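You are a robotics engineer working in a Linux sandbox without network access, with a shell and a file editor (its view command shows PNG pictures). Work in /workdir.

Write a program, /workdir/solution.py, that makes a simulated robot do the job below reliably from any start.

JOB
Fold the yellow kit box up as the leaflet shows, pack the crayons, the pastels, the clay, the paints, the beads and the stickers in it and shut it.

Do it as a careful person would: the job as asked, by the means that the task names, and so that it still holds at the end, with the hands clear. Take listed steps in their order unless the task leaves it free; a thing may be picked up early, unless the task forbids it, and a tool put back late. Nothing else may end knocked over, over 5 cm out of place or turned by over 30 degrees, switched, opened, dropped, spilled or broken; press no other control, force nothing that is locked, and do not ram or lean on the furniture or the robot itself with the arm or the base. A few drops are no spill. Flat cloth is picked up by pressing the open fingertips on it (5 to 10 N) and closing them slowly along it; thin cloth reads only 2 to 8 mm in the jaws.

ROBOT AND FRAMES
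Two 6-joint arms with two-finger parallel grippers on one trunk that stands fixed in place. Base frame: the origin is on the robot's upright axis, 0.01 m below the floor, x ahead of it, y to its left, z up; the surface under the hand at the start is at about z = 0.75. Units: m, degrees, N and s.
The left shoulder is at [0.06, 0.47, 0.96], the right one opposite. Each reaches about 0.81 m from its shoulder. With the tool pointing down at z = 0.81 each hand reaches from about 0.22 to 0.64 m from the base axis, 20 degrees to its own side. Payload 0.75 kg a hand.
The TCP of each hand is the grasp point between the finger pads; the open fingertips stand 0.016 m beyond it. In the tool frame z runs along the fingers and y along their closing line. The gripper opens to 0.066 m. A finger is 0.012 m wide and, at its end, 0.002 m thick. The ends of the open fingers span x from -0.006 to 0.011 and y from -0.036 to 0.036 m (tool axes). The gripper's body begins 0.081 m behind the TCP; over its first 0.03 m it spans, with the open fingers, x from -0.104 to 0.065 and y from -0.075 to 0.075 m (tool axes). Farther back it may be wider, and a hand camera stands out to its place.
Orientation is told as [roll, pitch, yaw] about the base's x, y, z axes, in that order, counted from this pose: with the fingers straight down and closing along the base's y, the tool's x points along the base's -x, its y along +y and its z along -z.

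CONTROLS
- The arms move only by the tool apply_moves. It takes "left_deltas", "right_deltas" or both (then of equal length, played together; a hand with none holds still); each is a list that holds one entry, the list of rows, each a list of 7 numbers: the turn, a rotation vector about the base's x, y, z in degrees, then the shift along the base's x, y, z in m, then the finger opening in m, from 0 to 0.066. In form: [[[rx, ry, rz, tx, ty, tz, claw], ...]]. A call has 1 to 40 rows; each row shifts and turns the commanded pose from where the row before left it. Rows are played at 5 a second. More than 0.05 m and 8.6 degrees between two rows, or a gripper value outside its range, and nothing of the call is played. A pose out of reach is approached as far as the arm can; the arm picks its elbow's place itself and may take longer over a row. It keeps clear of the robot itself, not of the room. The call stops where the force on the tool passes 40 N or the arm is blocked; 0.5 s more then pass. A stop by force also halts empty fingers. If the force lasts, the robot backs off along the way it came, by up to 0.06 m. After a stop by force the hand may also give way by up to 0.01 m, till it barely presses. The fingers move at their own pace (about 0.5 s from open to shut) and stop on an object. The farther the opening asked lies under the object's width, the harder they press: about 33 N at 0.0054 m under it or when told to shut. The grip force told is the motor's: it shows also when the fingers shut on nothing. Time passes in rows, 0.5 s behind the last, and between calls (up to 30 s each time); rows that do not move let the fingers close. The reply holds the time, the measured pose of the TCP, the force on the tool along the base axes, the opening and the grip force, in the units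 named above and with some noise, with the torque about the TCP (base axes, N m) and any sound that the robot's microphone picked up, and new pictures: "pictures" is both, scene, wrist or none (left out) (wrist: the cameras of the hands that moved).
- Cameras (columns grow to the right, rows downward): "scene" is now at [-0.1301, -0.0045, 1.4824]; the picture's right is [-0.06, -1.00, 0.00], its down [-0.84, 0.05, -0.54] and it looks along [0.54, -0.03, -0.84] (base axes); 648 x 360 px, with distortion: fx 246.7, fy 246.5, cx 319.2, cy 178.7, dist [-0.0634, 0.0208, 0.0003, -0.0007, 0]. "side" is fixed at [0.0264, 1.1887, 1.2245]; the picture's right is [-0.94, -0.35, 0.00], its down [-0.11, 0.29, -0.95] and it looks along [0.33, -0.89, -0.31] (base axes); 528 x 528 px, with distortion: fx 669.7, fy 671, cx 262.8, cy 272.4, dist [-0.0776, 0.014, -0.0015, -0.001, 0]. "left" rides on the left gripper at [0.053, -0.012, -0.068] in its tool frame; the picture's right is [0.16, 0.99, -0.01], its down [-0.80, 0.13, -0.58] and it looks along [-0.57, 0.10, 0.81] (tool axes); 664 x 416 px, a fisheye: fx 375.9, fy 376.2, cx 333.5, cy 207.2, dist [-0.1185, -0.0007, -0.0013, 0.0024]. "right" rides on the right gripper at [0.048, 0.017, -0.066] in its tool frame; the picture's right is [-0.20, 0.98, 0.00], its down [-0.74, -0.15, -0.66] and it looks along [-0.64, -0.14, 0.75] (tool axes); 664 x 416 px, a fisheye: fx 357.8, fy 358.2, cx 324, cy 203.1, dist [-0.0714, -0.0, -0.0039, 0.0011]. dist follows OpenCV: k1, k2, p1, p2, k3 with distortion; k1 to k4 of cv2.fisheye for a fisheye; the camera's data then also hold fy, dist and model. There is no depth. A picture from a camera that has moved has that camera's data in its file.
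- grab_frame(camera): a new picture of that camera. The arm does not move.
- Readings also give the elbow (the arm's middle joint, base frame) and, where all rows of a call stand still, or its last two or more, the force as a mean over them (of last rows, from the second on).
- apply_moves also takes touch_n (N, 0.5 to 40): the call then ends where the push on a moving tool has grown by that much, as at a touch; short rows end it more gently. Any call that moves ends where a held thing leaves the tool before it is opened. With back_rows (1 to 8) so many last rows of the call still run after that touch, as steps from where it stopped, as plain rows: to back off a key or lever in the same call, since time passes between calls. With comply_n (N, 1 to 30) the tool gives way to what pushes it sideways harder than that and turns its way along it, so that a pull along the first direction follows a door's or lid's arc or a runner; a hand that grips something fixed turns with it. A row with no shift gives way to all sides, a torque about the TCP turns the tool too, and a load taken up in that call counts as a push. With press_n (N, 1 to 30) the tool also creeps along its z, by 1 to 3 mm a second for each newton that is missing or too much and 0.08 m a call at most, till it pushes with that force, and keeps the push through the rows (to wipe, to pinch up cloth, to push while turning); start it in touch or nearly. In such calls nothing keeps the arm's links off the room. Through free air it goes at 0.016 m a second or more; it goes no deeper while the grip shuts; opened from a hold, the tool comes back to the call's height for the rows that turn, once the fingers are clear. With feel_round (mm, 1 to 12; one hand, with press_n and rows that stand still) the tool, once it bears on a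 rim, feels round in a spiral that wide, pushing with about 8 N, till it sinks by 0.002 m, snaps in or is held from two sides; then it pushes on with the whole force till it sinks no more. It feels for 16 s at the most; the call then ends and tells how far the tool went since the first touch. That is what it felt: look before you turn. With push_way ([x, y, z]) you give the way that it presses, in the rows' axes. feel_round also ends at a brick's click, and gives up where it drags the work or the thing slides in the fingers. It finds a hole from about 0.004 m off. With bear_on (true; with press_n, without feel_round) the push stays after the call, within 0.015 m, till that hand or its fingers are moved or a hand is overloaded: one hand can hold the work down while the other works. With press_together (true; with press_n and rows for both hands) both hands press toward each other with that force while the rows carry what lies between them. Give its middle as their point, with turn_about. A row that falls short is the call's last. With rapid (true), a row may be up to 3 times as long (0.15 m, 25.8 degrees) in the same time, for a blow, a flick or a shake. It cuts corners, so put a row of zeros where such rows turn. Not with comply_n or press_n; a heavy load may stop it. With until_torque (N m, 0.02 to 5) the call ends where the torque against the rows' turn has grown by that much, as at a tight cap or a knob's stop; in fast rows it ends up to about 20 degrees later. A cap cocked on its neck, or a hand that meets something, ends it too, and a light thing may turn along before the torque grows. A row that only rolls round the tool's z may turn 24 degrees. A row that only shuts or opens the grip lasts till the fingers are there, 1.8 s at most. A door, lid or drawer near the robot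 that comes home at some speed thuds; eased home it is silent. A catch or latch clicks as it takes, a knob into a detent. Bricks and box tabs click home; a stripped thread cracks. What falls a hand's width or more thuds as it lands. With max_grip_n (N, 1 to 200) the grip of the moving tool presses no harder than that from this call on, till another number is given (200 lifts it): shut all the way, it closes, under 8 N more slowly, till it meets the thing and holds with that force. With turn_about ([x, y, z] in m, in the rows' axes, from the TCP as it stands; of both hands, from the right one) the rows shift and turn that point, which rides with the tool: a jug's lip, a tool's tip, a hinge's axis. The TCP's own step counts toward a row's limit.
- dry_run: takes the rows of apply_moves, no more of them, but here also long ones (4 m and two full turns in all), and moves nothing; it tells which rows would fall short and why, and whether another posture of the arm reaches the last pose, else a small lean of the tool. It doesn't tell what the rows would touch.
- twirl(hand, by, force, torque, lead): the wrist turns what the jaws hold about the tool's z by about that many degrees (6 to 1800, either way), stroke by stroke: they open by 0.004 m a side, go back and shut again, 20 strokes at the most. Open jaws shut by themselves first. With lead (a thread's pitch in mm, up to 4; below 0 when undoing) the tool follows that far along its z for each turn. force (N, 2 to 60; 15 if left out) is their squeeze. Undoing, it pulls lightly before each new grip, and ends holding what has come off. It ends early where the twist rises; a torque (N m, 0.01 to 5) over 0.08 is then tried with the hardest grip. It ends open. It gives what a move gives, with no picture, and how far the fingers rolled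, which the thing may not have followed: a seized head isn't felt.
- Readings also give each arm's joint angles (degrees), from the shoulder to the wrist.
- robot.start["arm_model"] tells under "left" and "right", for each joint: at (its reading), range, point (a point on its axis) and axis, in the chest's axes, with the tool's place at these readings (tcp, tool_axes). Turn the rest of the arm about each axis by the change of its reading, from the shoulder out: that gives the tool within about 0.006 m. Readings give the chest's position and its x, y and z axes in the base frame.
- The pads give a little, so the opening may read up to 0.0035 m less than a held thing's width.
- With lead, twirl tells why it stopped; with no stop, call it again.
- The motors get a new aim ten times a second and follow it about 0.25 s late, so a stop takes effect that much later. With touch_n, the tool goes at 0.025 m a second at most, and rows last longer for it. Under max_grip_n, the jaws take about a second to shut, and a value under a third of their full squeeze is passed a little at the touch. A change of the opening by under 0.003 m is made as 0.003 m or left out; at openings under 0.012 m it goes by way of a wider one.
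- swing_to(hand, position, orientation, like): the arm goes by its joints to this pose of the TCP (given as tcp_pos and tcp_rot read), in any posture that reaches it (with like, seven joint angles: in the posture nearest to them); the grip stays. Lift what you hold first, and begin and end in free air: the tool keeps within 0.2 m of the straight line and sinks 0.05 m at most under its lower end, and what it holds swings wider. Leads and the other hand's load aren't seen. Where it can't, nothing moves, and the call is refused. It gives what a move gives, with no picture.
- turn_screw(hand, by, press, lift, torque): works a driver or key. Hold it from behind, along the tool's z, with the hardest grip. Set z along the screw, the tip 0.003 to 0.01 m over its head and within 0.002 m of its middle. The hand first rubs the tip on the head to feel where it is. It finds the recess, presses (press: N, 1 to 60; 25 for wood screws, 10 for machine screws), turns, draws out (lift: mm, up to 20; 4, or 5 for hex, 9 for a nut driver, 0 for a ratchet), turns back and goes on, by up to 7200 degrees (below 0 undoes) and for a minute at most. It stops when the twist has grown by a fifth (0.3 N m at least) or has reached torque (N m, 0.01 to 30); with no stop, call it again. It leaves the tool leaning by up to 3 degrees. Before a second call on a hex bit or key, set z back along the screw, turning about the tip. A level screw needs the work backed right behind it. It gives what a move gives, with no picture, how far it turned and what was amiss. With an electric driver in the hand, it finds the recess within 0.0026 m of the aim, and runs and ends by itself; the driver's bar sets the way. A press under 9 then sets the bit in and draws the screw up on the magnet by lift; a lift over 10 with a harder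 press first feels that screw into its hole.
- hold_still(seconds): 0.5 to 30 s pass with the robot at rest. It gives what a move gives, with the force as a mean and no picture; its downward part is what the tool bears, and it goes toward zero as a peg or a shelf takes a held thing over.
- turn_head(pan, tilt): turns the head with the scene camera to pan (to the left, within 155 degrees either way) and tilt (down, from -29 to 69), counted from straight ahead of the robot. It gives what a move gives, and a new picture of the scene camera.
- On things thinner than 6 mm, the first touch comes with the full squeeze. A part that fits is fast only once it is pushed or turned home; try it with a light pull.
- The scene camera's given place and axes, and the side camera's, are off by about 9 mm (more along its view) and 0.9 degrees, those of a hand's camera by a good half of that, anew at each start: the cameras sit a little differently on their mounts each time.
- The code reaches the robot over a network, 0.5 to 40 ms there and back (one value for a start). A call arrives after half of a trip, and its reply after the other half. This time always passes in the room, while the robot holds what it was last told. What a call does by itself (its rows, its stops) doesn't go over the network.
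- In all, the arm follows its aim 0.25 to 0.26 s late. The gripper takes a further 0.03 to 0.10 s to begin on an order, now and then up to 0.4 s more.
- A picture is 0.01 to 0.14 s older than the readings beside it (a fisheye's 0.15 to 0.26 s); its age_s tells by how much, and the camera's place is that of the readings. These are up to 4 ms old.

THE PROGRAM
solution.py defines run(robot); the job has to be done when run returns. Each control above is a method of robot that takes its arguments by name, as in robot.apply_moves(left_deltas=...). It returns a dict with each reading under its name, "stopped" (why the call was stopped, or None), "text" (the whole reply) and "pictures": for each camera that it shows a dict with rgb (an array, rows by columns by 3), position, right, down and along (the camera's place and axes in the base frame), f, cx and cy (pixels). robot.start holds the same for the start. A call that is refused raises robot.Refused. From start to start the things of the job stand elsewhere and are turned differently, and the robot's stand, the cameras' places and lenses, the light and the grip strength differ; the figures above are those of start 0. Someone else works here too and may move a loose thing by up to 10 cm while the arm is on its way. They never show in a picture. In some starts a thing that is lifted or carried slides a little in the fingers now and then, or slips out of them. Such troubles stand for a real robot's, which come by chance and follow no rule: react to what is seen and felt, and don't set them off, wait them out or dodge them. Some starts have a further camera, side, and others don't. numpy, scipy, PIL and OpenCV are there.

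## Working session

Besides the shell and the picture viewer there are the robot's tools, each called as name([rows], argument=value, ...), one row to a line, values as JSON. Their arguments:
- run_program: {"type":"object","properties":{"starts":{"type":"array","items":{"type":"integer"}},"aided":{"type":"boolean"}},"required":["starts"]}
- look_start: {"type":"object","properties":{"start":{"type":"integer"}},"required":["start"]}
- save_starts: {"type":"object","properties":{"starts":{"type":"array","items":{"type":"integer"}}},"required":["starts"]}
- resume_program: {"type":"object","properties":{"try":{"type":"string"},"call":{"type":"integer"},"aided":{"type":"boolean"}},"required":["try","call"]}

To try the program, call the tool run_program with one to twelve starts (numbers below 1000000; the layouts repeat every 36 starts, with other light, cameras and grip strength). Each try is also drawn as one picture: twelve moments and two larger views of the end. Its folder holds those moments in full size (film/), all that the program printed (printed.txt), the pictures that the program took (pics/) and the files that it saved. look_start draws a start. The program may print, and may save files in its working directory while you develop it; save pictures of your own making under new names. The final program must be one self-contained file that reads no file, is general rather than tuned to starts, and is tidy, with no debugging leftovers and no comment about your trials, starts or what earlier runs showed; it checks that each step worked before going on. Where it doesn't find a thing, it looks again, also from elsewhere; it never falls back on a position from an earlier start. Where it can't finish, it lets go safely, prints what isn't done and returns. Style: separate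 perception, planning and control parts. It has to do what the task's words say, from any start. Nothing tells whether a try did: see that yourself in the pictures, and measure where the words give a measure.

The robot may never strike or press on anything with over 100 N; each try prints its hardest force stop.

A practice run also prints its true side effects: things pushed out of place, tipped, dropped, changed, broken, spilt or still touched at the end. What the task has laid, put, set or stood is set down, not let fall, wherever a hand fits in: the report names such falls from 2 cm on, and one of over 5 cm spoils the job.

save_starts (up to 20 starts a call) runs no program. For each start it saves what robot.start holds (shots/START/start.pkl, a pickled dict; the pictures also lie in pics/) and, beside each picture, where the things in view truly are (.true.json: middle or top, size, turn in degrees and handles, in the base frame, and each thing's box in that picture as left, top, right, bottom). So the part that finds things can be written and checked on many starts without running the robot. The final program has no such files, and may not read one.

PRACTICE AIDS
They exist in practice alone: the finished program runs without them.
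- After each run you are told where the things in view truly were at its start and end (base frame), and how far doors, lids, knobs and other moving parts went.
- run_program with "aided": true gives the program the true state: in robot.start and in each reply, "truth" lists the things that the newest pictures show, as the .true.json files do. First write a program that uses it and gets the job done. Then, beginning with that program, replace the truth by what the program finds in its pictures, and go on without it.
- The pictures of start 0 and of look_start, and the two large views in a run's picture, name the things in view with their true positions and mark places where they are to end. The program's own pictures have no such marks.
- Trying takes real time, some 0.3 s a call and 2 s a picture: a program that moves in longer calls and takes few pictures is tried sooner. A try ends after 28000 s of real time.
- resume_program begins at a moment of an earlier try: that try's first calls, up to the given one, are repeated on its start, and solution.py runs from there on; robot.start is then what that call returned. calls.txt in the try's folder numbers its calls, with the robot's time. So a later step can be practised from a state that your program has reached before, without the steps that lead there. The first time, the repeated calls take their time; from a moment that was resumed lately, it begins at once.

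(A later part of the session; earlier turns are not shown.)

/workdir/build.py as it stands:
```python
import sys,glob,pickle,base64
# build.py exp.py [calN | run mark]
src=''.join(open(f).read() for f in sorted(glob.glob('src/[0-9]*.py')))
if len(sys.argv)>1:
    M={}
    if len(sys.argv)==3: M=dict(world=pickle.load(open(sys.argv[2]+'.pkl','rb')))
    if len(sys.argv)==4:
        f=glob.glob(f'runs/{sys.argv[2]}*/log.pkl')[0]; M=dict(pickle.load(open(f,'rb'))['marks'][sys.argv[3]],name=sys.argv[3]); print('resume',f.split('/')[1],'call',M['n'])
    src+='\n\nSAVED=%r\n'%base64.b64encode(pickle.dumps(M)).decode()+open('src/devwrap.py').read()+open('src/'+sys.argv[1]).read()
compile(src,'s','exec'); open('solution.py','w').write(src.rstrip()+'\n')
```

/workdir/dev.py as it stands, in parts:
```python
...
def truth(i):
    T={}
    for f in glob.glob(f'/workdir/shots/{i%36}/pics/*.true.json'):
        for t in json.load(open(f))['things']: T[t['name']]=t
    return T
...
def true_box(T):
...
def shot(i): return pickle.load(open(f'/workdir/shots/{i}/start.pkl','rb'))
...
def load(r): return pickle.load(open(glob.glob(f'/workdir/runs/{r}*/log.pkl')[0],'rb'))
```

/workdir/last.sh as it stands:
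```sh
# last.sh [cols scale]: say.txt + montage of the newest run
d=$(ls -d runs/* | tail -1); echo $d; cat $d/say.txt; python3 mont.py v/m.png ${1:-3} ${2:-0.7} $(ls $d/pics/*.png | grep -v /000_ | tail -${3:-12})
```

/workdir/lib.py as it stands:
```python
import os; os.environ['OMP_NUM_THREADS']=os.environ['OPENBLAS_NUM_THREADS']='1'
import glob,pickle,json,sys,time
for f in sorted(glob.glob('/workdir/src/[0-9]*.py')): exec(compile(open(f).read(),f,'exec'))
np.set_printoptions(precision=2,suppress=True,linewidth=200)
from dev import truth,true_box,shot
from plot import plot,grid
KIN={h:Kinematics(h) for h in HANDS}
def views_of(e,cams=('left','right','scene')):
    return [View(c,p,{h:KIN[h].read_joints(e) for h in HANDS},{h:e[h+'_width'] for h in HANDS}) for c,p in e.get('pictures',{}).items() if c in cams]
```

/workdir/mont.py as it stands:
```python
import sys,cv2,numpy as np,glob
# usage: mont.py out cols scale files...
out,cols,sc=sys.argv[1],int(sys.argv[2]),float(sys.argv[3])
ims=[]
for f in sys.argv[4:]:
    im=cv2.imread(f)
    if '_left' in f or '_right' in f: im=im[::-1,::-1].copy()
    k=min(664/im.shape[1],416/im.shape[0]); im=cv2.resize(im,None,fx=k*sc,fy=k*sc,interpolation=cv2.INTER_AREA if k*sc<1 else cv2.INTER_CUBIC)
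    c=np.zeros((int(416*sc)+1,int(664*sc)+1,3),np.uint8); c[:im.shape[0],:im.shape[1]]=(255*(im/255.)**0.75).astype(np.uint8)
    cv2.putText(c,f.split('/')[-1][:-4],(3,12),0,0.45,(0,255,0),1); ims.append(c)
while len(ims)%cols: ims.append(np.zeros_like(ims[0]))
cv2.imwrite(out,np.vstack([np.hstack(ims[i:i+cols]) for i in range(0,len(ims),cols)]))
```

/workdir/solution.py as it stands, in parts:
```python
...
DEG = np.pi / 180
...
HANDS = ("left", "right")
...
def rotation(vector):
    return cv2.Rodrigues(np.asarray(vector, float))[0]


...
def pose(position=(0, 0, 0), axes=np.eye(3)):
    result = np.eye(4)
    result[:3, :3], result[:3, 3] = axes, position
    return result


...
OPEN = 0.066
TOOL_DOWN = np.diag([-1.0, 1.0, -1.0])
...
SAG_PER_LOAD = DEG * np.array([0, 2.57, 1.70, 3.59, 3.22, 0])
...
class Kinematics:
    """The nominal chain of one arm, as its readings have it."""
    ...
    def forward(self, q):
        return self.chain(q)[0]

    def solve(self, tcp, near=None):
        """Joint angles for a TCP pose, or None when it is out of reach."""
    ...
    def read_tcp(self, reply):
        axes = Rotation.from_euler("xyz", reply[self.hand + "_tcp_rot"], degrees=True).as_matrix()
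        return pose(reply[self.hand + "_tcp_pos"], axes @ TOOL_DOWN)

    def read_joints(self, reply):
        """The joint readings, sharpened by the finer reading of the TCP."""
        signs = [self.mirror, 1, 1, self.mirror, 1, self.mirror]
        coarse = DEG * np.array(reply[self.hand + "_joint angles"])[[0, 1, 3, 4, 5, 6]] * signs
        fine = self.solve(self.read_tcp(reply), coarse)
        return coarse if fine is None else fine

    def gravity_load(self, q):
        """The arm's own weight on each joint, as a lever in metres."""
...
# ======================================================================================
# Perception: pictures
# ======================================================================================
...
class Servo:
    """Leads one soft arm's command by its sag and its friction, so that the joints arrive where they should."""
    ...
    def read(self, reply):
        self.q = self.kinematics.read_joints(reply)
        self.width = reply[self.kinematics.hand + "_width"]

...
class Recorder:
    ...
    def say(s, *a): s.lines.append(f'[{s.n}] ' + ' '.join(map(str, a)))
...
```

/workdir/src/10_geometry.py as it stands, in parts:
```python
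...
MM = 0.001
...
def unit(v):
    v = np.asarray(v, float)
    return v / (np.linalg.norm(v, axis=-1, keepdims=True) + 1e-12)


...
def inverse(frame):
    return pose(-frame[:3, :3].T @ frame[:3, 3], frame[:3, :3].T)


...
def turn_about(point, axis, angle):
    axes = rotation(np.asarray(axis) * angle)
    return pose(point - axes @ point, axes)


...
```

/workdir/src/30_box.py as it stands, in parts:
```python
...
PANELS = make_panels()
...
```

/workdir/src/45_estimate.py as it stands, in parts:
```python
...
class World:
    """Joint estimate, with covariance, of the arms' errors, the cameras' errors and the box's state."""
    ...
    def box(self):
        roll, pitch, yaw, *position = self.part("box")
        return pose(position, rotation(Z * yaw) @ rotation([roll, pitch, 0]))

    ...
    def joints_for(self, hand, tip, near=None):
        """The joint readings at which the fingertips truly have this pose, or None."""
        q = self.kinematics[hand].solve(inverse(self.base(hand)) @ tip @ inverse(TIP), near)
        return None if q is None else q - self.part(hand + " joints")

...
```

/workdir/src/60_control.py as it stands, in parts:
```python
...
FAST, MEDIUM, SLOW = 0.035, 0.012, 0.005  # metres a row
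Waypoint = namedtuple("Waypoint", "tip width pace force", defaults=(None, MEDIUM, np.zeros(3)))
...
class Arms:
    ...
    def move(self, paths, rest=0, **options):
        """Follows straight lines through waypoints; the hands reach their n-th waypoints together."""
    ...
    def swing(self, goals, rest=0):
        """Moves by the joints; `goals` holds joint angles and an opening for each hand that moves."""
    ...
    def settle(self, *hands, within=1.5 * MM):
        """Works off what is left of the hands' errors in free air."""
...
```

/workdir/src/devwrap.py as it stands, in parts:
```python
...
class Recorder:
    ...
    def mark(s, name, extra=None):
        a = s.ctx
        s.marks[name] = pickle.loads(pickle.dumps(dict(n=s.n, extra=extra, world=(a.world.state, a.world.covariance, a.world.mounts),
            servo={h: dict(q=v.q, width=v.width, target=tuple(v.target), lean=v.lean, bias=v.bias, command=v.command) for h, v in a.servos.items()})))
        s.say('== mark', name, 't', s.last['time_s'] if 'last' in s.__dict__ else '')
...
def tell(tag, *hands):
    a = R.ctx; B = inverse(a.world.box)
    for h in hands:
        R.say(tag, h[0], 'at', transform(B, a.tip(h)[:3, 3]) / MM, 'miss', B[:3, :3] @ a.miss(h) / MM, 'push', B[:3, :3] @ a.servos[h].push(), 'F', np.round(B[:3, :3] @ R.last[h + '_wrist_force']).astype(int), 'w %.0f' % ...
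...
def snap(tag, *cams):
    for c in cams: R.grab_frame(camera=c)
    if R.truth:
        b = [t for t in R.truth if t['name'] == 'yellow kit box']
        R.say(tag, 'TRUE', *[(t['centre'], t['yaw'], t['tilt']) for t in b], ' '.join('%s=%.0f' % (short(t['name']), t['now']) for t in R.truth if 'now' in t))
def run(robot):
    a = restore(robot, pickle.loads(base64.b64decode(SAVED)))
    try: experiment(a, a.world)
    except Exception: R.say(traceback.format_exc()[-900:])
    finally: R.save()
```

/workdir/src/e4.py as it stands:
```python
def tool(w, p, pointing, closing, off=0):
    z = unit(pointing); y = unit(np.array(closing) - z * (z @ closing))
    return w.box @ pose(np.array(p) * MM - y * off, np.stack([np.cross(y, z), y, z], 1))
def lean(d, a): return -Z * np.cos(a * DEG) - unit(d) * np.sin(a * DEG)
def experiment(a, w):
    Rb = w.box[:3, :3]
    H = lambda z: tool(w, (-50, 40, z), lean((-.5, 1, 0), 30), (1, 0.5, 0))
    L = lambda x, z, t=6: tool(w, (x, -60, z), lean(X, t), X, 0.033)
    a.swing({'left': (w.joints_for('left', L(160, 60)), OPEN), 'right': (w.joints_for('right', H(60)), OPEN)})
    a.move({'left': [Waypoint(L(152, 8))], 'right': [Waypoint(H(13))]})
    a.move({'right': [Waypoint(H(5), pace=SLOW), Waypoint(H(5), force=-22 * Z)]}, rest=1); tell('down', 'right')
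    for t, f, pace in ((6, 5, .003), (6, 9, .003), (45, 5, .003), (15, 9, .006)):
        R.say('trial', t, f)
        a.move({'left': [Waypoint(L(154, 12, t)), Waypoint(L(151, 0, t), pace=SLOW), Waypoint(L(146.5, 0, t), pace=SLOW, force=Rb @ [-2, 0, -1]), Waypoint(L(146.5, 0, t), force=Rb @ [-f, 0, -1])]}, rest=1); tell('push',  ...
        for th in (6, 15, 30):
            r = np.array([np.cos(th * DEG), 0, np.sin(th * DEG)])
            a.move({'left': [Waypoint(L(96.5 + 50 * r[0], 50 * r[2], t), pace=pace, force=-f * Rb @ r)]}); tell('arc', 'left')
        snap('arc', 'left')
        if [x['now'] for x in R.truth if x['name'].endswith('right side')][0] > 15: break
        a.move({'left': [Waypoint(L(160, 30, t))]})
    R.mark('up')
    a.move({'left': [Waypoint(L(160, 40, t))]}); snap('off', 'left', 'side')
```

```bash
cd /workdir && cat > mock.py <<'EOF'
# python3 mock.py [start] : dry-runs solution.py on an ideal robot (no contacts), prints say.txt tail
import os; os.environ['OMP_NUM_THREADS']='1'
import sys,pickle,json,numpy as np
from dev import shot,truth
G={}; exec(compile(open('solution.py').read(),'solution.py','exec'),G); globals().update({k:v for k,v in G.items() if not k.startswith('__')})
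i=int(sys.argv[1]) if len(sys.argv)>1 else 0
class Mock:
    class Refused(Exception): pass
    def __init__(s,i):
        s.start=shot(i); s.start['truth']=list(truth(i).values()); s.k={h:Kinematics(h) for h in HANDS}; s.t=0; s.pics=0; s.calls=0
        s.q={h:s.k[h].read_joints(s.start) for h in HANDS}; s.cmd={h:Servo(s.k[h],s.start).command for h in HANDS}; s.w={h:OPEN for h in HANDS}
        M=pickle.loads(G['base64'].b64decode(G['SAVED'])) if 'SAVED' in G else {}
        for h,d in M.get('servo',{}).items(): s.q[h]=d['q']; s.cmd[h]=d['command']; s.w[h]=d['width']
    def reply(s):
        r=dict(s.start,pictures={},stopped=None,text='time',time_s=s.t); s.calls+=1
        for h in HANDS:
            T=s.k[h].forward(s.q[h]); m=s.k[h].mirror
            r[h+'_tcp_pos']=T[:3,3]; r[h+'_tcp_rot']=Rotation.from_matrix(T[:3,:3]@TOOL_DOWN).as_euler('xyz',degrees=True)
            r[h+'_joint angles']=np.insert(s.q[h]*[m,1,1,m,1,m]/DEG,2,0); r[h+'_width']=s.w[h]; r[h+'_mean force']=np.zeros(3)
        return r
    def apply_moves(s,**kw):
        for h in HANDS:
            if h+'_deltas' not in kw: continue
            rows=np.array(kw[h+'_deltas'][0]); assert len(rows)<=40
            for d in rows:
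                assert 0<=d[6]<=.066
                s.cmd[h]=pose(s.cmd[h][:3,3]+d[3:6],rotation(d[:3]*DEG)@s.cmd[h][:3,:3]); s.w[h]=d[6]
                qc=s.k[h].solve(s.cmd[h],s.q[h]); q=qc
                for _ in range(4): q=qc+SAG_PER_LOAD*s.k[h].gravity_load(q)
                s.q[h]=q
        s.t+=len(rows)*.2+.5
        return s.reply()
    def hold_still(s,seconds): s.t+=seconds; return s.reply()
    def grab_frame(s,camera): s.pics+=1; return dict(stopped=None,text='taken',truth=s.start['truth'],pictures={camera:s.start['pictures'][camera]})
m=Mock(i); os.makedirs('/tmp/mock',exist_ok=True); os.chdir('/tmp/mock'); G['run'](m)
t=open('say.txt').read(); print('ERROR '+t[-700:] if 'Traceback' in t or 'Error' in t or 'Failure' in t else 'ok','time %.0f calls %d pics %d'%(m.t,m.calls,m.pics))
EOF
sed -i 's/tool(w, (-50, 40, z), lean((-.5, 1, 0), 30), (1, 0.5, 0))/tool(w, (-10, 70, z), lean((-.3, 1, 0), 25), (1, 0.3, 0))/' src/e4.py
python3 build.py e4.py cal0 && python3 mock.py 0
```

```text
ERROR ", line 742, in run
    try: experiment(a, a.world)
         ~~~~~~~~~~^^^^^^^^^^^^
  File "solution.py", line 758, in experiment
    a.move({'left': [Waypoint(L(154, 12, t)), Waypoint(L(151, 0, t), pace=SLOW), Waypoint(L(146.5, 0, t), pace=SLOW, force=Rb @ [-2, 0, -1]), Waypoint(L(146.5, 0, t), force=Rb @ [-f, 0, -1])]}, rest=1); tell('push', 'left')
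    ~~~~~~^^^^^^^^^^^^^^^^^^^^^^^^^^^^^^^^^^^^^^^^^^^^^^^^^^^^^^^^^^^^^^^^^^^^^^^^^^^^^^^^^^^^^^^^^^^^^^^^^^^^^^^^^^^^^^^^^^^^^^^^^^^^^^^^^^^^^^^^^^^^^^^^^^^^^^^^^^^^^^^^^^^^^^^^^^^^^^^^^^^^^^^^^^^^^^^
  File "solution.py", line 658, in move
    raise Failure(f"the {hand} hand cannot reach its way")
Failure: the left hand cannot reach its way

 time 19 calls 13 pics 2
```

```bash
cd /workdir && python3 - <<'EOF'
from lib import *
exec(open('src/e4.py').read())
w=World(KIN); w.state,w.covariance,w.mounts=pickle.load(open('cal0.pkl','rb'))
for t in (0,6,15,25,35,45):
    print(t,w.joints_for('left',tool(w,(150,-60,0),lean(X,t),X,.033))/DEG)
EOF
```

```text
0 [ -47.0955   45.3162   76.7861   -3.8213   57.6807 -125.0525]
6 [ -48.6602   41.9969   82.8867    0.9003   50.2392 -129.4449]
15 [ -51.2446   37.9879   91.1106   11.0281   40.0854 -139.5819]
25 [ -54.4134   34.9709   99.0283   29.3228   31.4546 -158.519 ]
35 [-57.8116  33.602  105.6369  55.9659  28.311  173.5719]
45 [-61.3015  34.0092 110.8217  81.5991  32.4387 146.0724]
```

```bash
cd /workdir && sed -i 's/lean(X, t), X, 0.033)/lean(X, t), -X, -0.033)/' src/e4.py && python3 build.py e4.py cal0 && python3 mock.py 0
```

```text
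ok time 34 calls 24 pics 6
```

run_program(starts=[0], aided=true)

```text
start 0: the program ran to its end; ended at 34 s after 30 calls; force stops 0; side effects: kit box is still touched; picture: runs/009_start0/film.png
truly, at the start (base frame, m): yellow kit box middle [0.501, 0.004, 0.751], turned 168.0 degrees; crayons middle [0.517, 0.389, 0.759], turned -29.0 degrees; yellow kit box inside top [0.501, 0.002, 0.753], turned 168.0 degrees; pastels middle [0.38, -0.4, 0.759], turned -83.0 degrees; clay middle [0.572, -0.48, 0.761], turned 84.0 degrees; paints middle [0.473, -0.439, 0.758], turned 89.0 degrees; beads middle [0.35, 0.239, 0.761], turned 116.0 degrees; stickers middle [0.608, 0.299, 0.758], turned -93.0 degrees; yellow kit box right front ear middle [0.407, 0.144, 0.751], turned to -0.0 degrees (shut 90.0, open 0.0); yellow kit box right side middle [0.382, 0.029, 0.751], turned to 0.0 degrees (shut 90.0, open 0.0); yellow kit box right lid wing middle [0.344, -0.199, 0.751], turned to 0.0 degrees (shut 90.0, open 0.0); yellow kit box right back ear middle [0.358, -0.085, 0.751], turned to 0.0 degrees (shut 90.0, open 0.0); yellow kit box lid middle [0.453, -0.22, 0.751], turned to 0.0 degrees (shut 90.0, open 0.0); yellow kit box back wall middle [0.477, -0.111, 0.751], turned to -0.0 degrees (shut 90.0, open 0.0); yellow kit box front wall middle [0.526, 0.118, 0.751], turned to -0.0 degrees (shut 90.0, open 0.0); yellow kit box wall top middle [0.532, 0.145, 0.751], turned to -0.0 degrees (shut 90.0, open 0.0)
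truly, at the end (base frame, m): yellow kit box middle [0.503, 0.003, 0.751], turned 167.0 degrees; crayons middle [0.517, 0.389, 0.759], turned -29.0 degrees; yellow kit box inside top [0.503, 0.002, 0.753], turned 167.0 degrees; pastels middle [0.38, -0.4, 0.759], turned -83.0 degrees; clay middle [0.572, -0.48, 0.761], turned 84.0 degrees; paints middle [0.473, -0.439, 0.758], turned 89.0 degrees; beads middle [0.35, 0.239, 0.761], turned 116.0 degrees; stickers middle [0.608, 0.299, 0.758], turned -93.0 degrees; yellow kit box back wall middle [0.478, -0.111, 0.751], turned to 0.0 degrees (shut 90.0, open 0.0); yellow kit box right side middle [0.385, 0.03, 0.751], turned to 0.0 degrees (shut 90.0, open 0.0); yellow kit box right front ear middle [0.41, 0.145, 0.751], turned to 0.0 degrees (shut 90.0, open 0.0); yellow kit box left back ear middle [0.596, -0.137, 0.751], turned to 0.0 degrees (shut 90.0, open 0.0); yellow kit box left side middle [0.622, -0.023, 0.751], turned to 0.0 degrees (shut 90.0, open 0.0); yellow kit box right back ear middle [0.359, -0.083, 0.751], turned to 0.0 degrees (shut 90.0, open 0.0); yellow kit box lid middle [0.453, -0.219, 0.751], turned to -0.0 degrees (shut 90.0, open 0.0); yellow kit box front wall middle [0.529, 0.117, 0.751], turned to 0.0 degrees (shut 90.0, open 0.0)
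truly, parts that move: yellow kit box right front ear turns from 90 (shut) to 0 (open) degrees: -0 at the start, -0 to -0 on the way, 0 at the end; yellow kit box right side turns from 90 (shut) to 0 (open) degrees: 0 at the start, 0 to 0.4 on the way, 0 at the end; yellow kit box right lid wing turns from 90 (shut) to 0 (open) degrees: 0 at the start, 0 to 0 on the way, 0 at the end; yellow kit box right back ear turns from 90 (shut) to 0 (open) degrees: 0 at the start, 0 to 0 on the way, 0 at the end; yellow kit box lid turns from 90 (shut) to 0 (open) degrees: 0 at the start, 0 to 0 on the way, -0 at the end; yellow kit box back wall turns from 90 (shut) to 0 (open) degrees: -0 at the start, -0 to -0 on the way, 0 at the end; yellow kit box front wall turns from 90 (shut) to 0 (open) degrees: -0 at the start, -0 to -0 on the way, 0 at the end; yellow kit box wall top turns from 90 (shut) to 0 (open) degrees: -0 at the start, -0 to -0 on the way, -0 at the end
```

```bash
cd /workdir && sh last.sh
```

```text
runs/009_start0
[3] down r at [-9.2 71.5  6.5] miss [0.8 1.5 1.5] push [ -0.6  -1.  -23.5] F [ 6  5 29] w 66
[3] trial 6 5
[4] push l at [ 94.6 -73.6   8. ] miss [-19.1 -13.6   4.5] push [ 0.4  0.2 -1.2] F [-1  0 -6] w 66
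[5] arc l at [ 96.2 -73.    9.8] miss [-17.2 -13.    1.1] push [ 0.8 -0.3  2.1] F [-1  1 -7] w 66
[6] arc l at [ 95.3 -72.7  16.6] miss [-16.6 -12.7   0.2] push [ 1.8 -1.   2.7] F [-3  2 -6] w 66
[7] arc l at [ 93.4 -72.   26.4] miss [-13.6 -12.   -2. ] push [ 0.5 -0.3  1.7] F [ 0  0 -5] w 66
[8] arc TRUE ([0.502, 0.004, 0.751], 168.0, 0) bw=0 rfe=0 rs=0 fw=-0 lbe=0 wt=-0 ls=0 rbe=0
[9] trial 6 9
[10] push l at [ 77.5 -82.1  12.4] miss [-36.2 -22.1   9. ] push [-0.3  0.8 -2.6] F [ 2 -1 -2] w 66
[11] arc l at [ 78.4 -81.6  14.7] miss [-35.  -21.6   6. ] push [ 1.7 -0.6  1.1] F [-11   7  -6] w 66
[12] arc l at [ 80.8 -82.4  19.1] miss [-31.2 -22.4   2.7] push [ 2.1 -1.   2.2] F [-7  4 -7] w 66
[13] arc l at [ 81.8 -83.1  25.6] miss [-25.2 -23.1  -2.9] push [ 1.9 -0.8  3.2] F [-3  1 -7] w 66
[14] arc TRUE ([0.503, 0.003, 0.751], 167.0, 0) bw=0 rfe=0 rs=0 fw=0 wt=0 lbe=0 iw=0 ls=0
[15] trial 45 5
[16] push l at [119.7 -65.2  25.6] miss [-3.5 -5.2  2.3] push [-5.2  1.1 -2.2] F [ 6  0 -4] w 66
[17] arc l at [110.4 -75.8  28.9] miss [-12.5 -15.8   0.3] push [-0.2  0.4  0.3] F [ 0  1 -7] w 66
[18] arc l at [110.3 -74.7  34.9] miss [-11.2 -14.7  -1.4] push [-0.6  0.5  0.6] F [-1  1 -7] w 66
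[19] arc l at [107.7 -72.5  45.1] miss [ -8.7 -12.5  -3.3] push [ 0.4 -0.3  1.4] F [-1  1 -7] w 66
[20] arc TRUE ([0.503, 0.003, 0.751], 167.0, 0) bw=0 rfe=0 rs=0 lbe=0 ls=0 rbe=0 fw=0 l=-0
[21] trial 15 9
[22] push l at [ 86.  -80.9  14.2] miss [-28.6 -20.9   5.7] push [ 1.7 -0.9  1.8] F [-2  1 -5] w 66
[23] arc l at [ 86.8 -81.5  17.6] miss [-27.6 -21.5   3.8] push [ 0.9 -0.5  2.5] F [-2  1 -7] w 66
[24] arc l at [ 86.3 -81.5  24.5] miss [-26.6 -21.5   3. ] push [ 1.5 -0.8  1.9] F [-2  1 -6] w 66
[25] arc l at [ 87.  -81.5  31.2] miss [-20.9 -21.5  -2.4] push [ 1.4 -0.9  2.7] F [-1  1 -6] w 66
[26] arc TRUE ([0.503, 0.003, 0.751], 167.0, 0) bw=0 rfe=0 rs=-0 fw=0 lbe=0 wt=-0 ls=0 rbe=0
[27] == mark up t 33.7
[30] off TRUE ([0.503, 0.003, 0.751], 167.0, 0) bw=0 rs=0 rfe=0 lbe=0 ls=0 rbe=0 l=-0 fw=0
```

```bash
cd /workdir && cat > src/e5.py <<'EOF'
def tool(w, p, pointing, closing, off=0):
    z = unit(pointing); y = unit(np.array(closing) - z * (z @ closing))
    return w.box @ pose(np.array(p) * MM - y * off, np.stack([np.cross(y, z), y, z], 1))
def lean(d, a): return -Z * np.cos(a * DEG) - unit(d) * np.sin(a * DEG)
def now(n): return [x['now'] for x in R.truth if x['name'].endswith(n)][0]
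def experiment(a, w):
    Rb = w.box[:3, :3]
    L = lambda x, z, t=2.5, wd=0.066: tool(w, (x, 0, z), lean(X, t), -X, wd / 2)   # inner finger's face
    a.swing({'left': (w.joints_for('left', L(84, 60)), OPEN)})
    for grip, down in ((8, 15), (14, 22)):
        R.say('trial', grip, down)
        a.move({'left': [Waypoint(L(84, 12), OPEN)]}, rest=1); a.settle('left'); tell('hover', 'left')
        a.move({'left': [Waypoint(L(84, 2), pace=SLOW), Waypoint(L(84, 2), force=-down * Z)]}, rest=2); tell('down', 'left'); snap('down', 'left')
        a.move({'left': [Waypoint(L(84, 2, wd=.062), 0.05, force=-down * Z)]}, rest=5, max_grip_n=grip); tell('grip', 'left'); R.say(R.last['left_gripper_force'], R.last['left_width'])
        for th in (5, 15, 30):
            T = w.box @ turn_about(PANELS['right side'].pivot, -Y, th * DEG) @ inverse(w.box) @ L(84, 2, wd=.062)
            T = L(84, 2, 2.5 - th, wd=.062)
            a.move({'left': [Waypoint(T, pace=.006, force=-down * Z)]}, rest=1); tell('roll', 'left'); R.say(R.last['left_gripper_force'], R.last['left_width'])
            snap('roll', 'left')
        if now('right side') > 15: break
        a.move({'left': [Waypoint(L(84, 20), OPEN)]})
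    R.mark('up')
    a.move({'left': [Waypoint(T, OPEN, force=-down * Z)]}, rest=3); snap('off', 'left', 'side')
EOF
python3 build.py e5.py cal0 && python3 mock.py 0
```

```text
ERROR 0.9  0.8  3.9] F [-1  1  0] w 50
[12] 0.0 0.05
[13] roll TRUE ([0.501, 0.004, 0.751], 168.0, 0) rfe=-0 rs=0 rlw=0 rbe=0 l=0 bw=-0 fw=-0 wt=-0
[13] Traceback (most recent call last):
  File "solution.py", line 742, in run
    try: experiment(a, a.world)
         ~~~~~~~~~~^^^^^^^^^^^^
  File "solution.py", line 762, in experiment
    a.move({'left': [Waypoint(T, pace=.006, force=-down * Z)]}, rest=1); tell('roll', 'left'); R.say(R.last['left_gripper_force'], R.last['left_width'])
    ~~~~~~^^^^^^^^^^^^^^^^^^^^^^^^^^^^^^^^^^^^^^^^^^^^^^^^^^^^^^^^^^^^^
  File "solution.py", line 658, in move
    raise Failure(f"the {hand} hand cannot reach its way")
Failure: the left hand cannot reach its way

 time 14 calls 10 pics 3
```

run_program(starts=[0], aided=true)

```text
start 0: the program ran to its end; ended at 13 s after 11 calls; force stops 0; side effects: kit box is still touched; kit box right side is still touched; picture: runs/010_start0/film.png
truly, at the start (base frame, m): yellow kit box middle [0.501, 0.004, 0.751], turned 168.0 degrees; crayons middle [0.517, 0.389, 0.759], turned -29.0 degrees; yellow kit box inside top [0.501, 0.002, 0.753], turned 168.0 degrees; pastels middle [0.38, -0.4, 0.759], turned -83.0 degrees; clay middle [0.572, -0.48, 0.761], turned 84.0 degrees; paints middle [0.473, -0.439, 0.758], turned 89.0 degrees; beads middle [0.35, 0.239, 0.761], turned 116.0 degrees; stickers middle [0.608, 0.299, 0.758], turned -93.0 degrees; yellow kit box right front ear middle [0.407, 0.144, 0.751], turned to -0.0 degrees (shut 90.0, open 0.0); yellow kit box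 right side middle [0.382, 0.029, 0.751], turned to 0.0 degrees (shut 90.0, open 0.0); yellow kit box right lid wing middle [0.344, -0.199, 0.751], turned to 0.0 degrees (shut 90.0, open 0.0); yellow kit box right back ear middle [0.358, -0.085, 0.751], turned to 0.0 degrees (shut 90.0, open 0.0); yellow kit box lid middle [0.453, -0.22, 0.751], turned to 0.0 degrees (shut 90.0, open 0.0); yellow kit box back wall middle [0.477, -0.111, 0.751], turned to -0.0 degrees (shut 90.0, open 0.0); yellow kit box front wall middle [0.526, 0.118, 0.751], turned to -0.0 degrees (shut 90.0, open 0.0); yellow kit box wall top middle [0.532, 0.145, 0.751], turned to -0.0 degrees (shut 90.0, open 0.0)
truly, at the end (base frame, m): yellow kit box middle [0.501, 0.004, 0.751], turned 168.0 degrees; crayons middle [0.517, 0.389, 0.759], turned -29.0 degrees; yellow kit box inside top [0.501, 0.002, 0.753], turned 168.0 degrees; pastels middle [0.38, -0.4, 0.759], turned -83.0 degrees; clay middle [0.572, -0.48, 0.761], turned 84.0 degrees; paints middle [0.473, -0.439, 0.758], turned 89.0 degrees; beads middle [0.35, 0.239, 0.761], turned 116.0 degrees; stickers middle [0.608, 0.299, 0.758], turned -93.0 degrees; yellow kit box right side middle [0.383, 0.029, 0.76], turned to 18.9 degrees (shut 90.0, open 0.0); yellow kit box right back ear middle [0.359, -0.085, 0.759], turned to 0.0 degrees (shut 90.0, open 0.0); yellow kit box right front ear middle [0.408, 0.144, 0.759], turned to 0.0 degrees (shut 90.0, open 0.0); yellow kit box back wall middle [0.477, -0.111, 0.751], turned to 0.0 degrees (shut 90.0, open 0.0); yellow kit box front wall middle [0.525, 0.118, 0.751], turned to 0.0 degrees (shut 90.0, open 0.0); yellow kit box wall top middle [0.531, 0.146, 0.751], turned to -0.0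 degrees (shut 90.0, open 0.0); yellow kit box inner wall middle [0.537, 0.173, 0.751], turned to -0.0 degrees (shut 90.0, open 0.0); yellow kit box right lid wing middle [0.344, -0.2, 0.751], turned to 0.0 degrees (shut 90.0, open 0.0)
truly, parts that move: yellow kit box right front ear turns from 90 (shut) to 0 (open) degrees: -0 at the start, -0 to -0 on the way, 0 at the end; yellow kit box right side turns from 90 (shut) to 0 (open) degrees: 0 at the start, 0 to 18.9 on the way, 18.9 at the end; yellow kit box right lid wing turns from 90 (shut) to 0 (open) degrees: 0 at the start, 0 to 0 on the way, 0 at the end; yellow kit box right back ear turns from 90 (shut) to 0 (open) degrees: 0 at the start, 0 to 0 on the way, 0 at the end; yellow kit box lid turns from 90 (shut) to 0 (open) degrees: 0 at the start, 0 to 0 on the way, 0 at the end; yellow kit box back wall turns from 90 (shut) to 0 (open) degrees: -0 at the start, -0 to -0 on the way, 0 at the end; yellow kit box front wall turns from 90 (shut) to 0 (open) degrees: -0 at the start, -0 to -0 on the way, 0 at the end; yellow kit box wall top turns from 90 (shut) to 0 (open) degrees: -0 at the start, -0 to -0 on the way, -0 at the end
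```

```bash
cd /workdir && sh last.sh
```

```text
runs/010_start0
[1] trial 8 15
[4] hover l at [117.    0.5   9.6] miss [ 0.1  0.5 -0.9] push [ 0.3 -0.3  0.9] F [ 5 -4 -1] w 66
[5] down l at [117.1  -0.   -0.4] miss [ 0.1 -0.  -1. ] push [  0.4  -0.5 -13.8] F [ 5 -3 19] w 66
[6] down TRUE ([0.501, 0.004, 0.751], 168.0, 0) rs=0 rbe=0 rfe=0 bw=0 fw=0 wt=-0 iw=-0 rlw=0
[7] grip l at [115.8  -0.2  -0.3] miss [ 0.8 -0.2 -0.9] push [ -1.    0.7 -15.3] F [ 8 -7 19] w 62
[7] 5.9 0.0622
[8] roll l at [115.6  -0.1   2.6] miss [ 0.6 -0.1 -0.7] push [ -0.5   0.2 -14.7] F [ 9 -8 19] w 62
[8] 5.3 0.0618
[9] roll TRUE ([0.501, 0.004, 0.751], 168.0, 0) rs=6 rbe=0 rfe=0 bw=0 fw=0 wt=-0 iw=-0 rlw=0
[10] roll l at [114.2  -0.1   7.7] miss [-0.  -0.1 -1. ] push [  0.2  -0.3 -13.5] F [ 5 -4 21] w 61
[10] 7.5 0.0611
[11] roll TRUE ([0.501, 0.004, 0.751], 168.0, 0) rs=19 rbe=0 rfe=0 bw=0 fw=0 wt=-0 iw=-0 rlw=0
[11] Traceback (most recent call last):
  File "solution.py", line 742, in run
    try: experiment(a, a.world)
         ~~~~~~~~~~^^^^^^^^^^^^
  File "solution.py", line 762, in experiment
    a.move({'left': [Waypoint(T, pace=.006, force=-down * Z)]}, rest=1); tell('roll', 'left'); R.say(R.last['left_gripper_force'], R.last['left_width'])
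    ~~~~~~^^^^^^^^^^^^^^^^^^^^^^^^^^^^^^^^^^^^^^^^^^^^^^^^^^^^^^^^^^^^^
  File "solution.py", line 658, in move
    raise Failure(f"the {hand} hand cannot reach its way")
<run_path>.Failure: the left hand cannot reach its way
```

View /workdir/v/m.png

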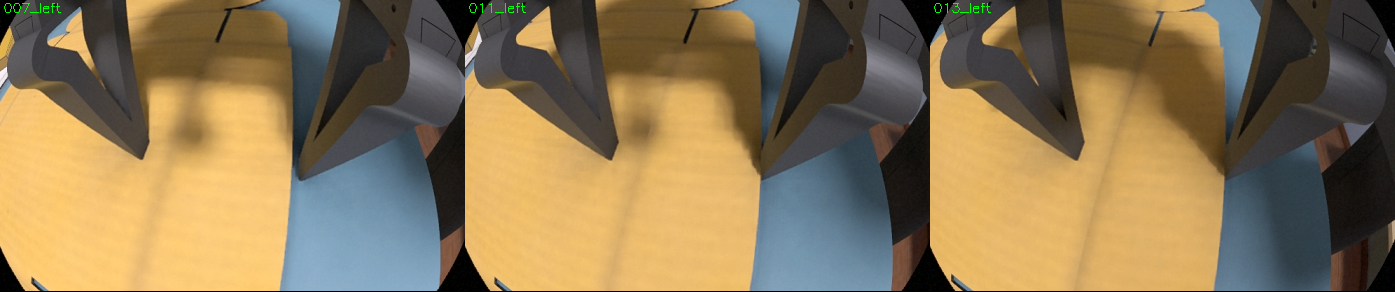

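```bash
cd /workdir
python3 - <<'EOF'
from lib import *
for i in range(36):
    B=true_box(truth(i)); print(i,B[:3,3].round(3).tolist(),round(np.degrees(np.arctan2(B[1,0],B[0,0]))%360),end=' | ' if i%4<3 else '\n')
EOF
```

```text
0 [0.501, 0.004, 0.75] 168 | 1 [0.439, -0.0, 0.749] 191 | 2 [0.41, 0.113, 0.736] 184 | 3 [0.436, -0.042, 0.741] 202
4 [0.296, -0.051, 0.733] 209 | 5 [0.435, 0.031, 0.737] 199 | 6 [0.433, 0.084, 0.732] 184 | 7 [0.388, 0.007, 0.733] 191
8 [0.404, 0.017, 0.733] 190 | 9 [0.421, 0.06, 0.743] 187 | 10 [0.459, 0.161, 0.749] 166 | 11 [0.462, 0.087, 0.739] 138
12 [0.443, 0.044, 0.738] 171 | 13 [0.427, 0.007, 0.741] 177 | 14 [0.443, 0.137, 0.733] 178 | 15 [0.416, 0.029, 0.732] 201
16 [0.485, 0.047, 0.745] 156 | 17 [0.42, -0.011, 0.748] 172 | 18 [0.419, 0.081, 0.735] 166 | 19 [0.41, 0.016, 0.732] 145
20 [0.361, -0.043, 0.737] 153 | 21 [0.438, 0.023, 0.745] 147 | 22 [0.364, 0.208, 0.735] 181 | 23 [0.419, 0.139, 0.737] 164
24 [0.428, 0.062, 0.738] 136 | 25 [0.452, 0.08, 0.75] 154 | 26 [0.411, -0.036, 0.732] 161 | 27 [0.359, 0.084, 0.734] 178
28 [0.427, 0.01, 0.748] 157 | 29 [0.418, -0.062, 0.739] 189 | 30 [0.473, 0.088, 0.747] 190 | 31 [0.428, 0.065, 0.749] 174
32 [0.478, 0.03, 0.731] 177 | 33 [0.425, 0.105, 0.732] 192 | 34 [0.432, -0.041, 0.73] 188 | 35 [0.468, 0.047, 0.737] 185
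```

```bash
cd /workdir && cat >> src/devwrap.py <<'EOF'
def tool(w, p, pointing, closing, off=0):
    z = unit(pointing); y = unit(np.array(closing) - z * (z @ closing))
    return w.box @ pose(np.array(p) * MM - y * off, np.stack([np.cross(y, z), y, z], 1))
def lean(d, a): return -Z * np.cos(a * DEG) - unit(d) * np.sin(a * DEG)
def now(n): return ([x['now'] for x in R.truth if x['name'].endswith(n)] + [np.nan])[0]
EOF
cat > src/e5.py <<'EOF'
def experiment(a, w):
    L = lambda x, z, t=2.5, wd=0.066: tool(w, (x, -30, z), lean(X, t), -X, wd / 2)   # inner finger's face
    a.swing({'left': (w.joints_for('left', L(84, 60)), OPEN)})
    F = -15 * Z
    a.move({'left': [Waypoint(L(84, 12), OPEN)]}, rest=1); a.settle('left'); tell('hover', 'left')
    a.move({'left': [Waypoint(L(84, 2), pace=SLOW), Waypoint(L(84, 2), force=F)]}, rest=2); tell('down', 'left')
    a.move({'left': [Waypoint(L(84, 2, wd=.062), 0.05, force=F)]}, rest=5, max_grip_n=8); tell('grip', 'left')
    a.move({'left': [Waypoint(L(84, 2, -30, wd=.06), pace=.006, force=F)]}, rest=1); tell('roll', 'left'); snap('roll', 'left')
    a.move({'left': [Waypoint(L(84, 2, -30), OPEN, force=F)]}, rest=2); snap('off', 'left')
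    R.hold_still(seconds=5); snap('5s', 'left')
    R.mark('up')
    a.move({'left': [Waypoint(L(84, 2, -2), OPEN, force=F)]}, rest=1); tell('back', 'left'); snap('back', 'left')
    for wd in (.05, .04, .03, .015):
        a.move({'left': [Waypoint(L(84, 2, -2, wd), wd, pace=.003, force=F)]}, rest=3, max_grip_n=10); tell('close', 'left'); R.say(R.last['left_gripper_force']); snap('close', 'left')
        a.move({'left': [Waypoint(L(84, 2, -2), OPEN, force=F)]}, rest=2); snap('open', 'left')
    R.hold_still(seconds=10); snap('10s', 'left', 'side')
EOF
python3 build.py e5.py cal1 && python3 mock.py 1
```

```text
ok time 46 calls 21 pics 14
```

run_program(starts=[1], aided=true)

```text
start 1: the program ran to its end; ended at 44 s after 31 calls; force stops 0; side effects: kit box is still touched; picture: runs/011_start1/film.png
truly, at the start (base frame, m): yellow kit box middle [0.439, 0.0, 0.75], turned -169.0 degrees; crayons middle [0.403, 0.405, 0.757], turned -76.0 degrees; yellow kit box inside top [0.44, -0.002, 0.752], turned -169.0 degrees; pastels middle [0.587, 0.298, 0.758], turned -150.0 degrees; clay middle [0.333, -0.355, 0.76], turned 172.0 degrees; paints middle [0.335, 0.305, 0.758], turned -150.0 degrees; beads middle [0.621, -0.319, 0.759], turned -76.0 degrees; stickers middle [0.584, -0.494, 0.756], turned -10.0 degrees; yellow kit box right back ear middle [0.342, -0.138, 0.75], turned to 0.0 degrees (shut 90.0, open 0.0); yellow kit box right lid wing middle [0.374, -0.249, 0.75], turned to 0.0 degrees (shut 90.0, open 0.0); yellow kit box back wall middle [0.462, -0.115, 0.75], turned to -0.0 degrees (shut 90.0, open 0.0); yellow kit box lid middle [0.483, -0.225, 0.75], turned to 0.0 degrees (shut 90.0, open 0.0); yellow kit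 box right front ear middle [0.298, 0.092, 0.75], turned to -0.0 degrees (shut 90.0, open 0.0); yellow kit box front wall middle [0.417, 0.114, 0.75], turned to -0.0 degrees (shut 90.0, open 0.0); yellow kit box wall top middle [0.412, 0.142, 0.75], turned to -0.0 degrees (shut 90.0, open 0.0); yellow kit box inner wall middle [0.407, 0.17, 0.75], turned to 0.0 degrees (shut 90.0, open 0.0)
truly, at the end (base frame, m): yellow kit box middle [0.445, -0.002, 0.75], turned -169.0 degrees; crayons middle [0.403, 0.405, 0.757], turned -76.0 degrees; yellow kit box inside top [0.446, -0.003, 0.752], turned -169.0 degrees; pastels middle [0.587, 0.298, 0.758], turned -150.0 degrees; clay middle [0.333, -0.355, 0.76], turned 172.0 degrees; paints middle [0.335, 0.305, 0.758], turned -150.0 degrees; beads middle [0.621, -0.319, 0.759], turned -76.0 degrees; stickers middle [0.584, -0.494, 0.756], turned -10.0 degrees; yellow kit box right side middle [0.327, -0.025, 0.757], turned to 16.3 degrees (shut 90.0, open 0.0); yellow kit box right front ear middle [0.304, 0.09, 0.757], turned to 0.0 degrees (shut 90.0, open 0.0); yellow kit box right back ear middle [0.35, -0.139, 0.757], turned to 0.0 degrees (shut 90.0, open 0.0); yellow kit box front wall middle [0.422, 0.113, 0.75], turned to 0.0 degrees (shut 90.0, open 0.0); yellow kit box wall top middle [0.417, 0.141, 0.75], turned to -0.0 degrees (shut 90.0, open 0.0); yellow kit box inner wall middle [0.411, 0.168, 0.75], turned to -0.0 degrees (shut 90.0, open 0.0); yellow kit box back wall middle [0.468, -0.116, 0.75], turned to 0.0 degrees (shut 90.0, open 0.0); yellow kit box left side middle [0.565, 0.022, 0.75], turned to 0.0 degrees (shut 90.0, open 0.0)
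truly, parts that move: yellow kit box right back ear turns from 90 (shut) to 0 (open) degrees: 0 at the start, 0 to 0 on the way, 0 at the end; yellow kit box right lid wing turns from 90 (shut) to 0 (open) degrees: 0 at the start, 0 to 0 on the way, 0 at the end; yellow kit box back wall turns from 90 (shut) to 0 (open) degrees: -0 at the start, -0 to -0 on the way, 0 at the end; yellow kit box lid turns from 90 (shut) to 0 (open) degrees: 0 at the start, 0 to 0 on the way, 0 at the end; yellow kit box right front ear turns from 90 (shut) to 0 (open) degrees: -0 at the start, -0 to -0 on the way, 0 at the end; yellow kit box front wall turns from 90 (shut) to 0 (open) degrees: -0 at the start, -0 to 0.1 on the way, 0 at the end; yellow kit box wall top turns from 90 (shut) to 0 (open) degrees: -0 at the start, -0 to -0 on the way, -0 at the end; yellow kit box inner wall turns from 90 (shut) to 0 (open) degrees: 0 at the start, 0 to 0 on the way, -0 at the end
```

```bash
cd /workdir && sh last.sh 4 0.55 16
```

```text
runs/011_start1
[2] hover l at [116.3 -30.2   9.4] miss [-0.7 -0.2 -1.2] push [ 0.1 -0.2  1. ] F [0 1 4] w 66
[3] down l at [116.  -30.4   1. ] miss [-1.  -0.4  0.4] push [  0.3  -0.5 -14.8] F [-3  6 23] w 66
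[4] grip l at [115.9 -30.3   1. ] miss [ 0.9 -0.3  0.3] push [ -0.3   0.3 -15.5] F [ 2 -3 22] w 62
[5] roll l at [109.8 -28.7  17.2] miss [-0.1  1.3  0.2] push [  0.2  -1.3 -13.1] F [  8 -16  23] w 58
[6] roll TRUE ([0.439, -0.001, 0.75], -169.0, 0) rs=40 rfe=0 fw=0 rbe=0 wt=-0 bw=0 iw=-0 ls=0
[8] off TRUE ([0.439, -0.001, 0.75], -169.0, 0) rs=14 rfe=0 fw=0 rbe=0 wt=-0 bw=0 iw=-0 ls=0
[10] 5s TRUE ([0.439, -0.001, 0.75], -169.0, 0) rs=14 rfe=0 fw=0 rbe=0 wt=-0 bw=0 iw=-0 ls=0
[10] == mark up t 17.3
[11] back l at [117.4 -28.8   3.2] miss [0.4 1.2 0.1] push [  0.1  -1.  -14.2] F [-3 11 10] w 66
[12] back TRUE ([0.439, -0.001, 0.75], -169.0, 0) rs=14 rfe=0 rbe=0 fw=0 wt=-0 iw=-0 bw=0 ls=0
[13] close l at [115.7 -28.9   3.1] miss [6.7 1.1 0.2] push [ -1.2   0.2 -15.3] F [  7 -13  24] w 60
[13] 9.4
[14] close TRUE ([0.439, -0.001, 0.75], -169.0, 0) rs=15 rfe=0 rbe=0 fw=0 wt=-0 iw=-0 bw=0 ls=0
[16] open TRUE ([0.439, -0.001, 0.75], -169.0, 0) rs=15 rfe=0 rbe=0 fw=0 wt=-0 iw=-0 bw=0 ls=0
[17] close l at [115.7 -28.4   3.3] miss [11.7  1.6  0.6] push [ -1.9   0.1 -15.5] F [  9 -16  24] w 60
[17] 9.1
[18] close TRUE ([0.439, -0.001, 0.75], -169.0, 0) rs=15 rfe=0 rbe=0 fw=0 wt=-0 iw=-0 bw=0 ls=0
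[20] open TRUE ([0.439, -0.002, 0.75], -168.0, 0) rs=15 rfe=0 rbe=0 fw=0 wt=-0 iw=-0 bw=0 ls=0
[21] close l at [114.9 -27.1   3.4] miss [15.9  2.9  0.9] push [ -2.7   0.6 -16.3] F [ 10 -15  25] w 59
[21] 9.8
[22] close TRUE ([0.44, -0.002, 0.75], -168.0, 0) rs=16 rfe=0 rbe=0 fw=0 wt=-0 iw=-0 bw=0 ls=0
[24] open TRUE ([0.442, -0.003, 0.75], -169.0, 0) rs=16 rfe=0 rbe=0 fw=0 wt=-0 iw=-0 bw=0 ls=0
[25] close l at [111.3 -24.4   3.2] miss [19.8  5.6  1. ] push [ -3.4   0.6 -16.7] F [ 12 -15  25] w 56
[25] 9.8
[26] close TRUE ([0.444, -0.004, 0.75], -168.0, 0) rs=18 rfe=0 rbe=0 fw=0 wt=-0 iw=-0 bw=0 ls=0
[28] open TRUE ([0.445, -0.002, 0.75], -169.0, 0) rs=16 rfe=0 rbe=0 fw=0 wt=-0 iw=-0 bw=0 ls=0
[31] 10s TRUE ([0.445, -0.002, 0.75], -169.0, 0) rs=16 rfe=0 rbe=0 fw=0 wt=-0 iw=-0 bw=0 ls=0
```

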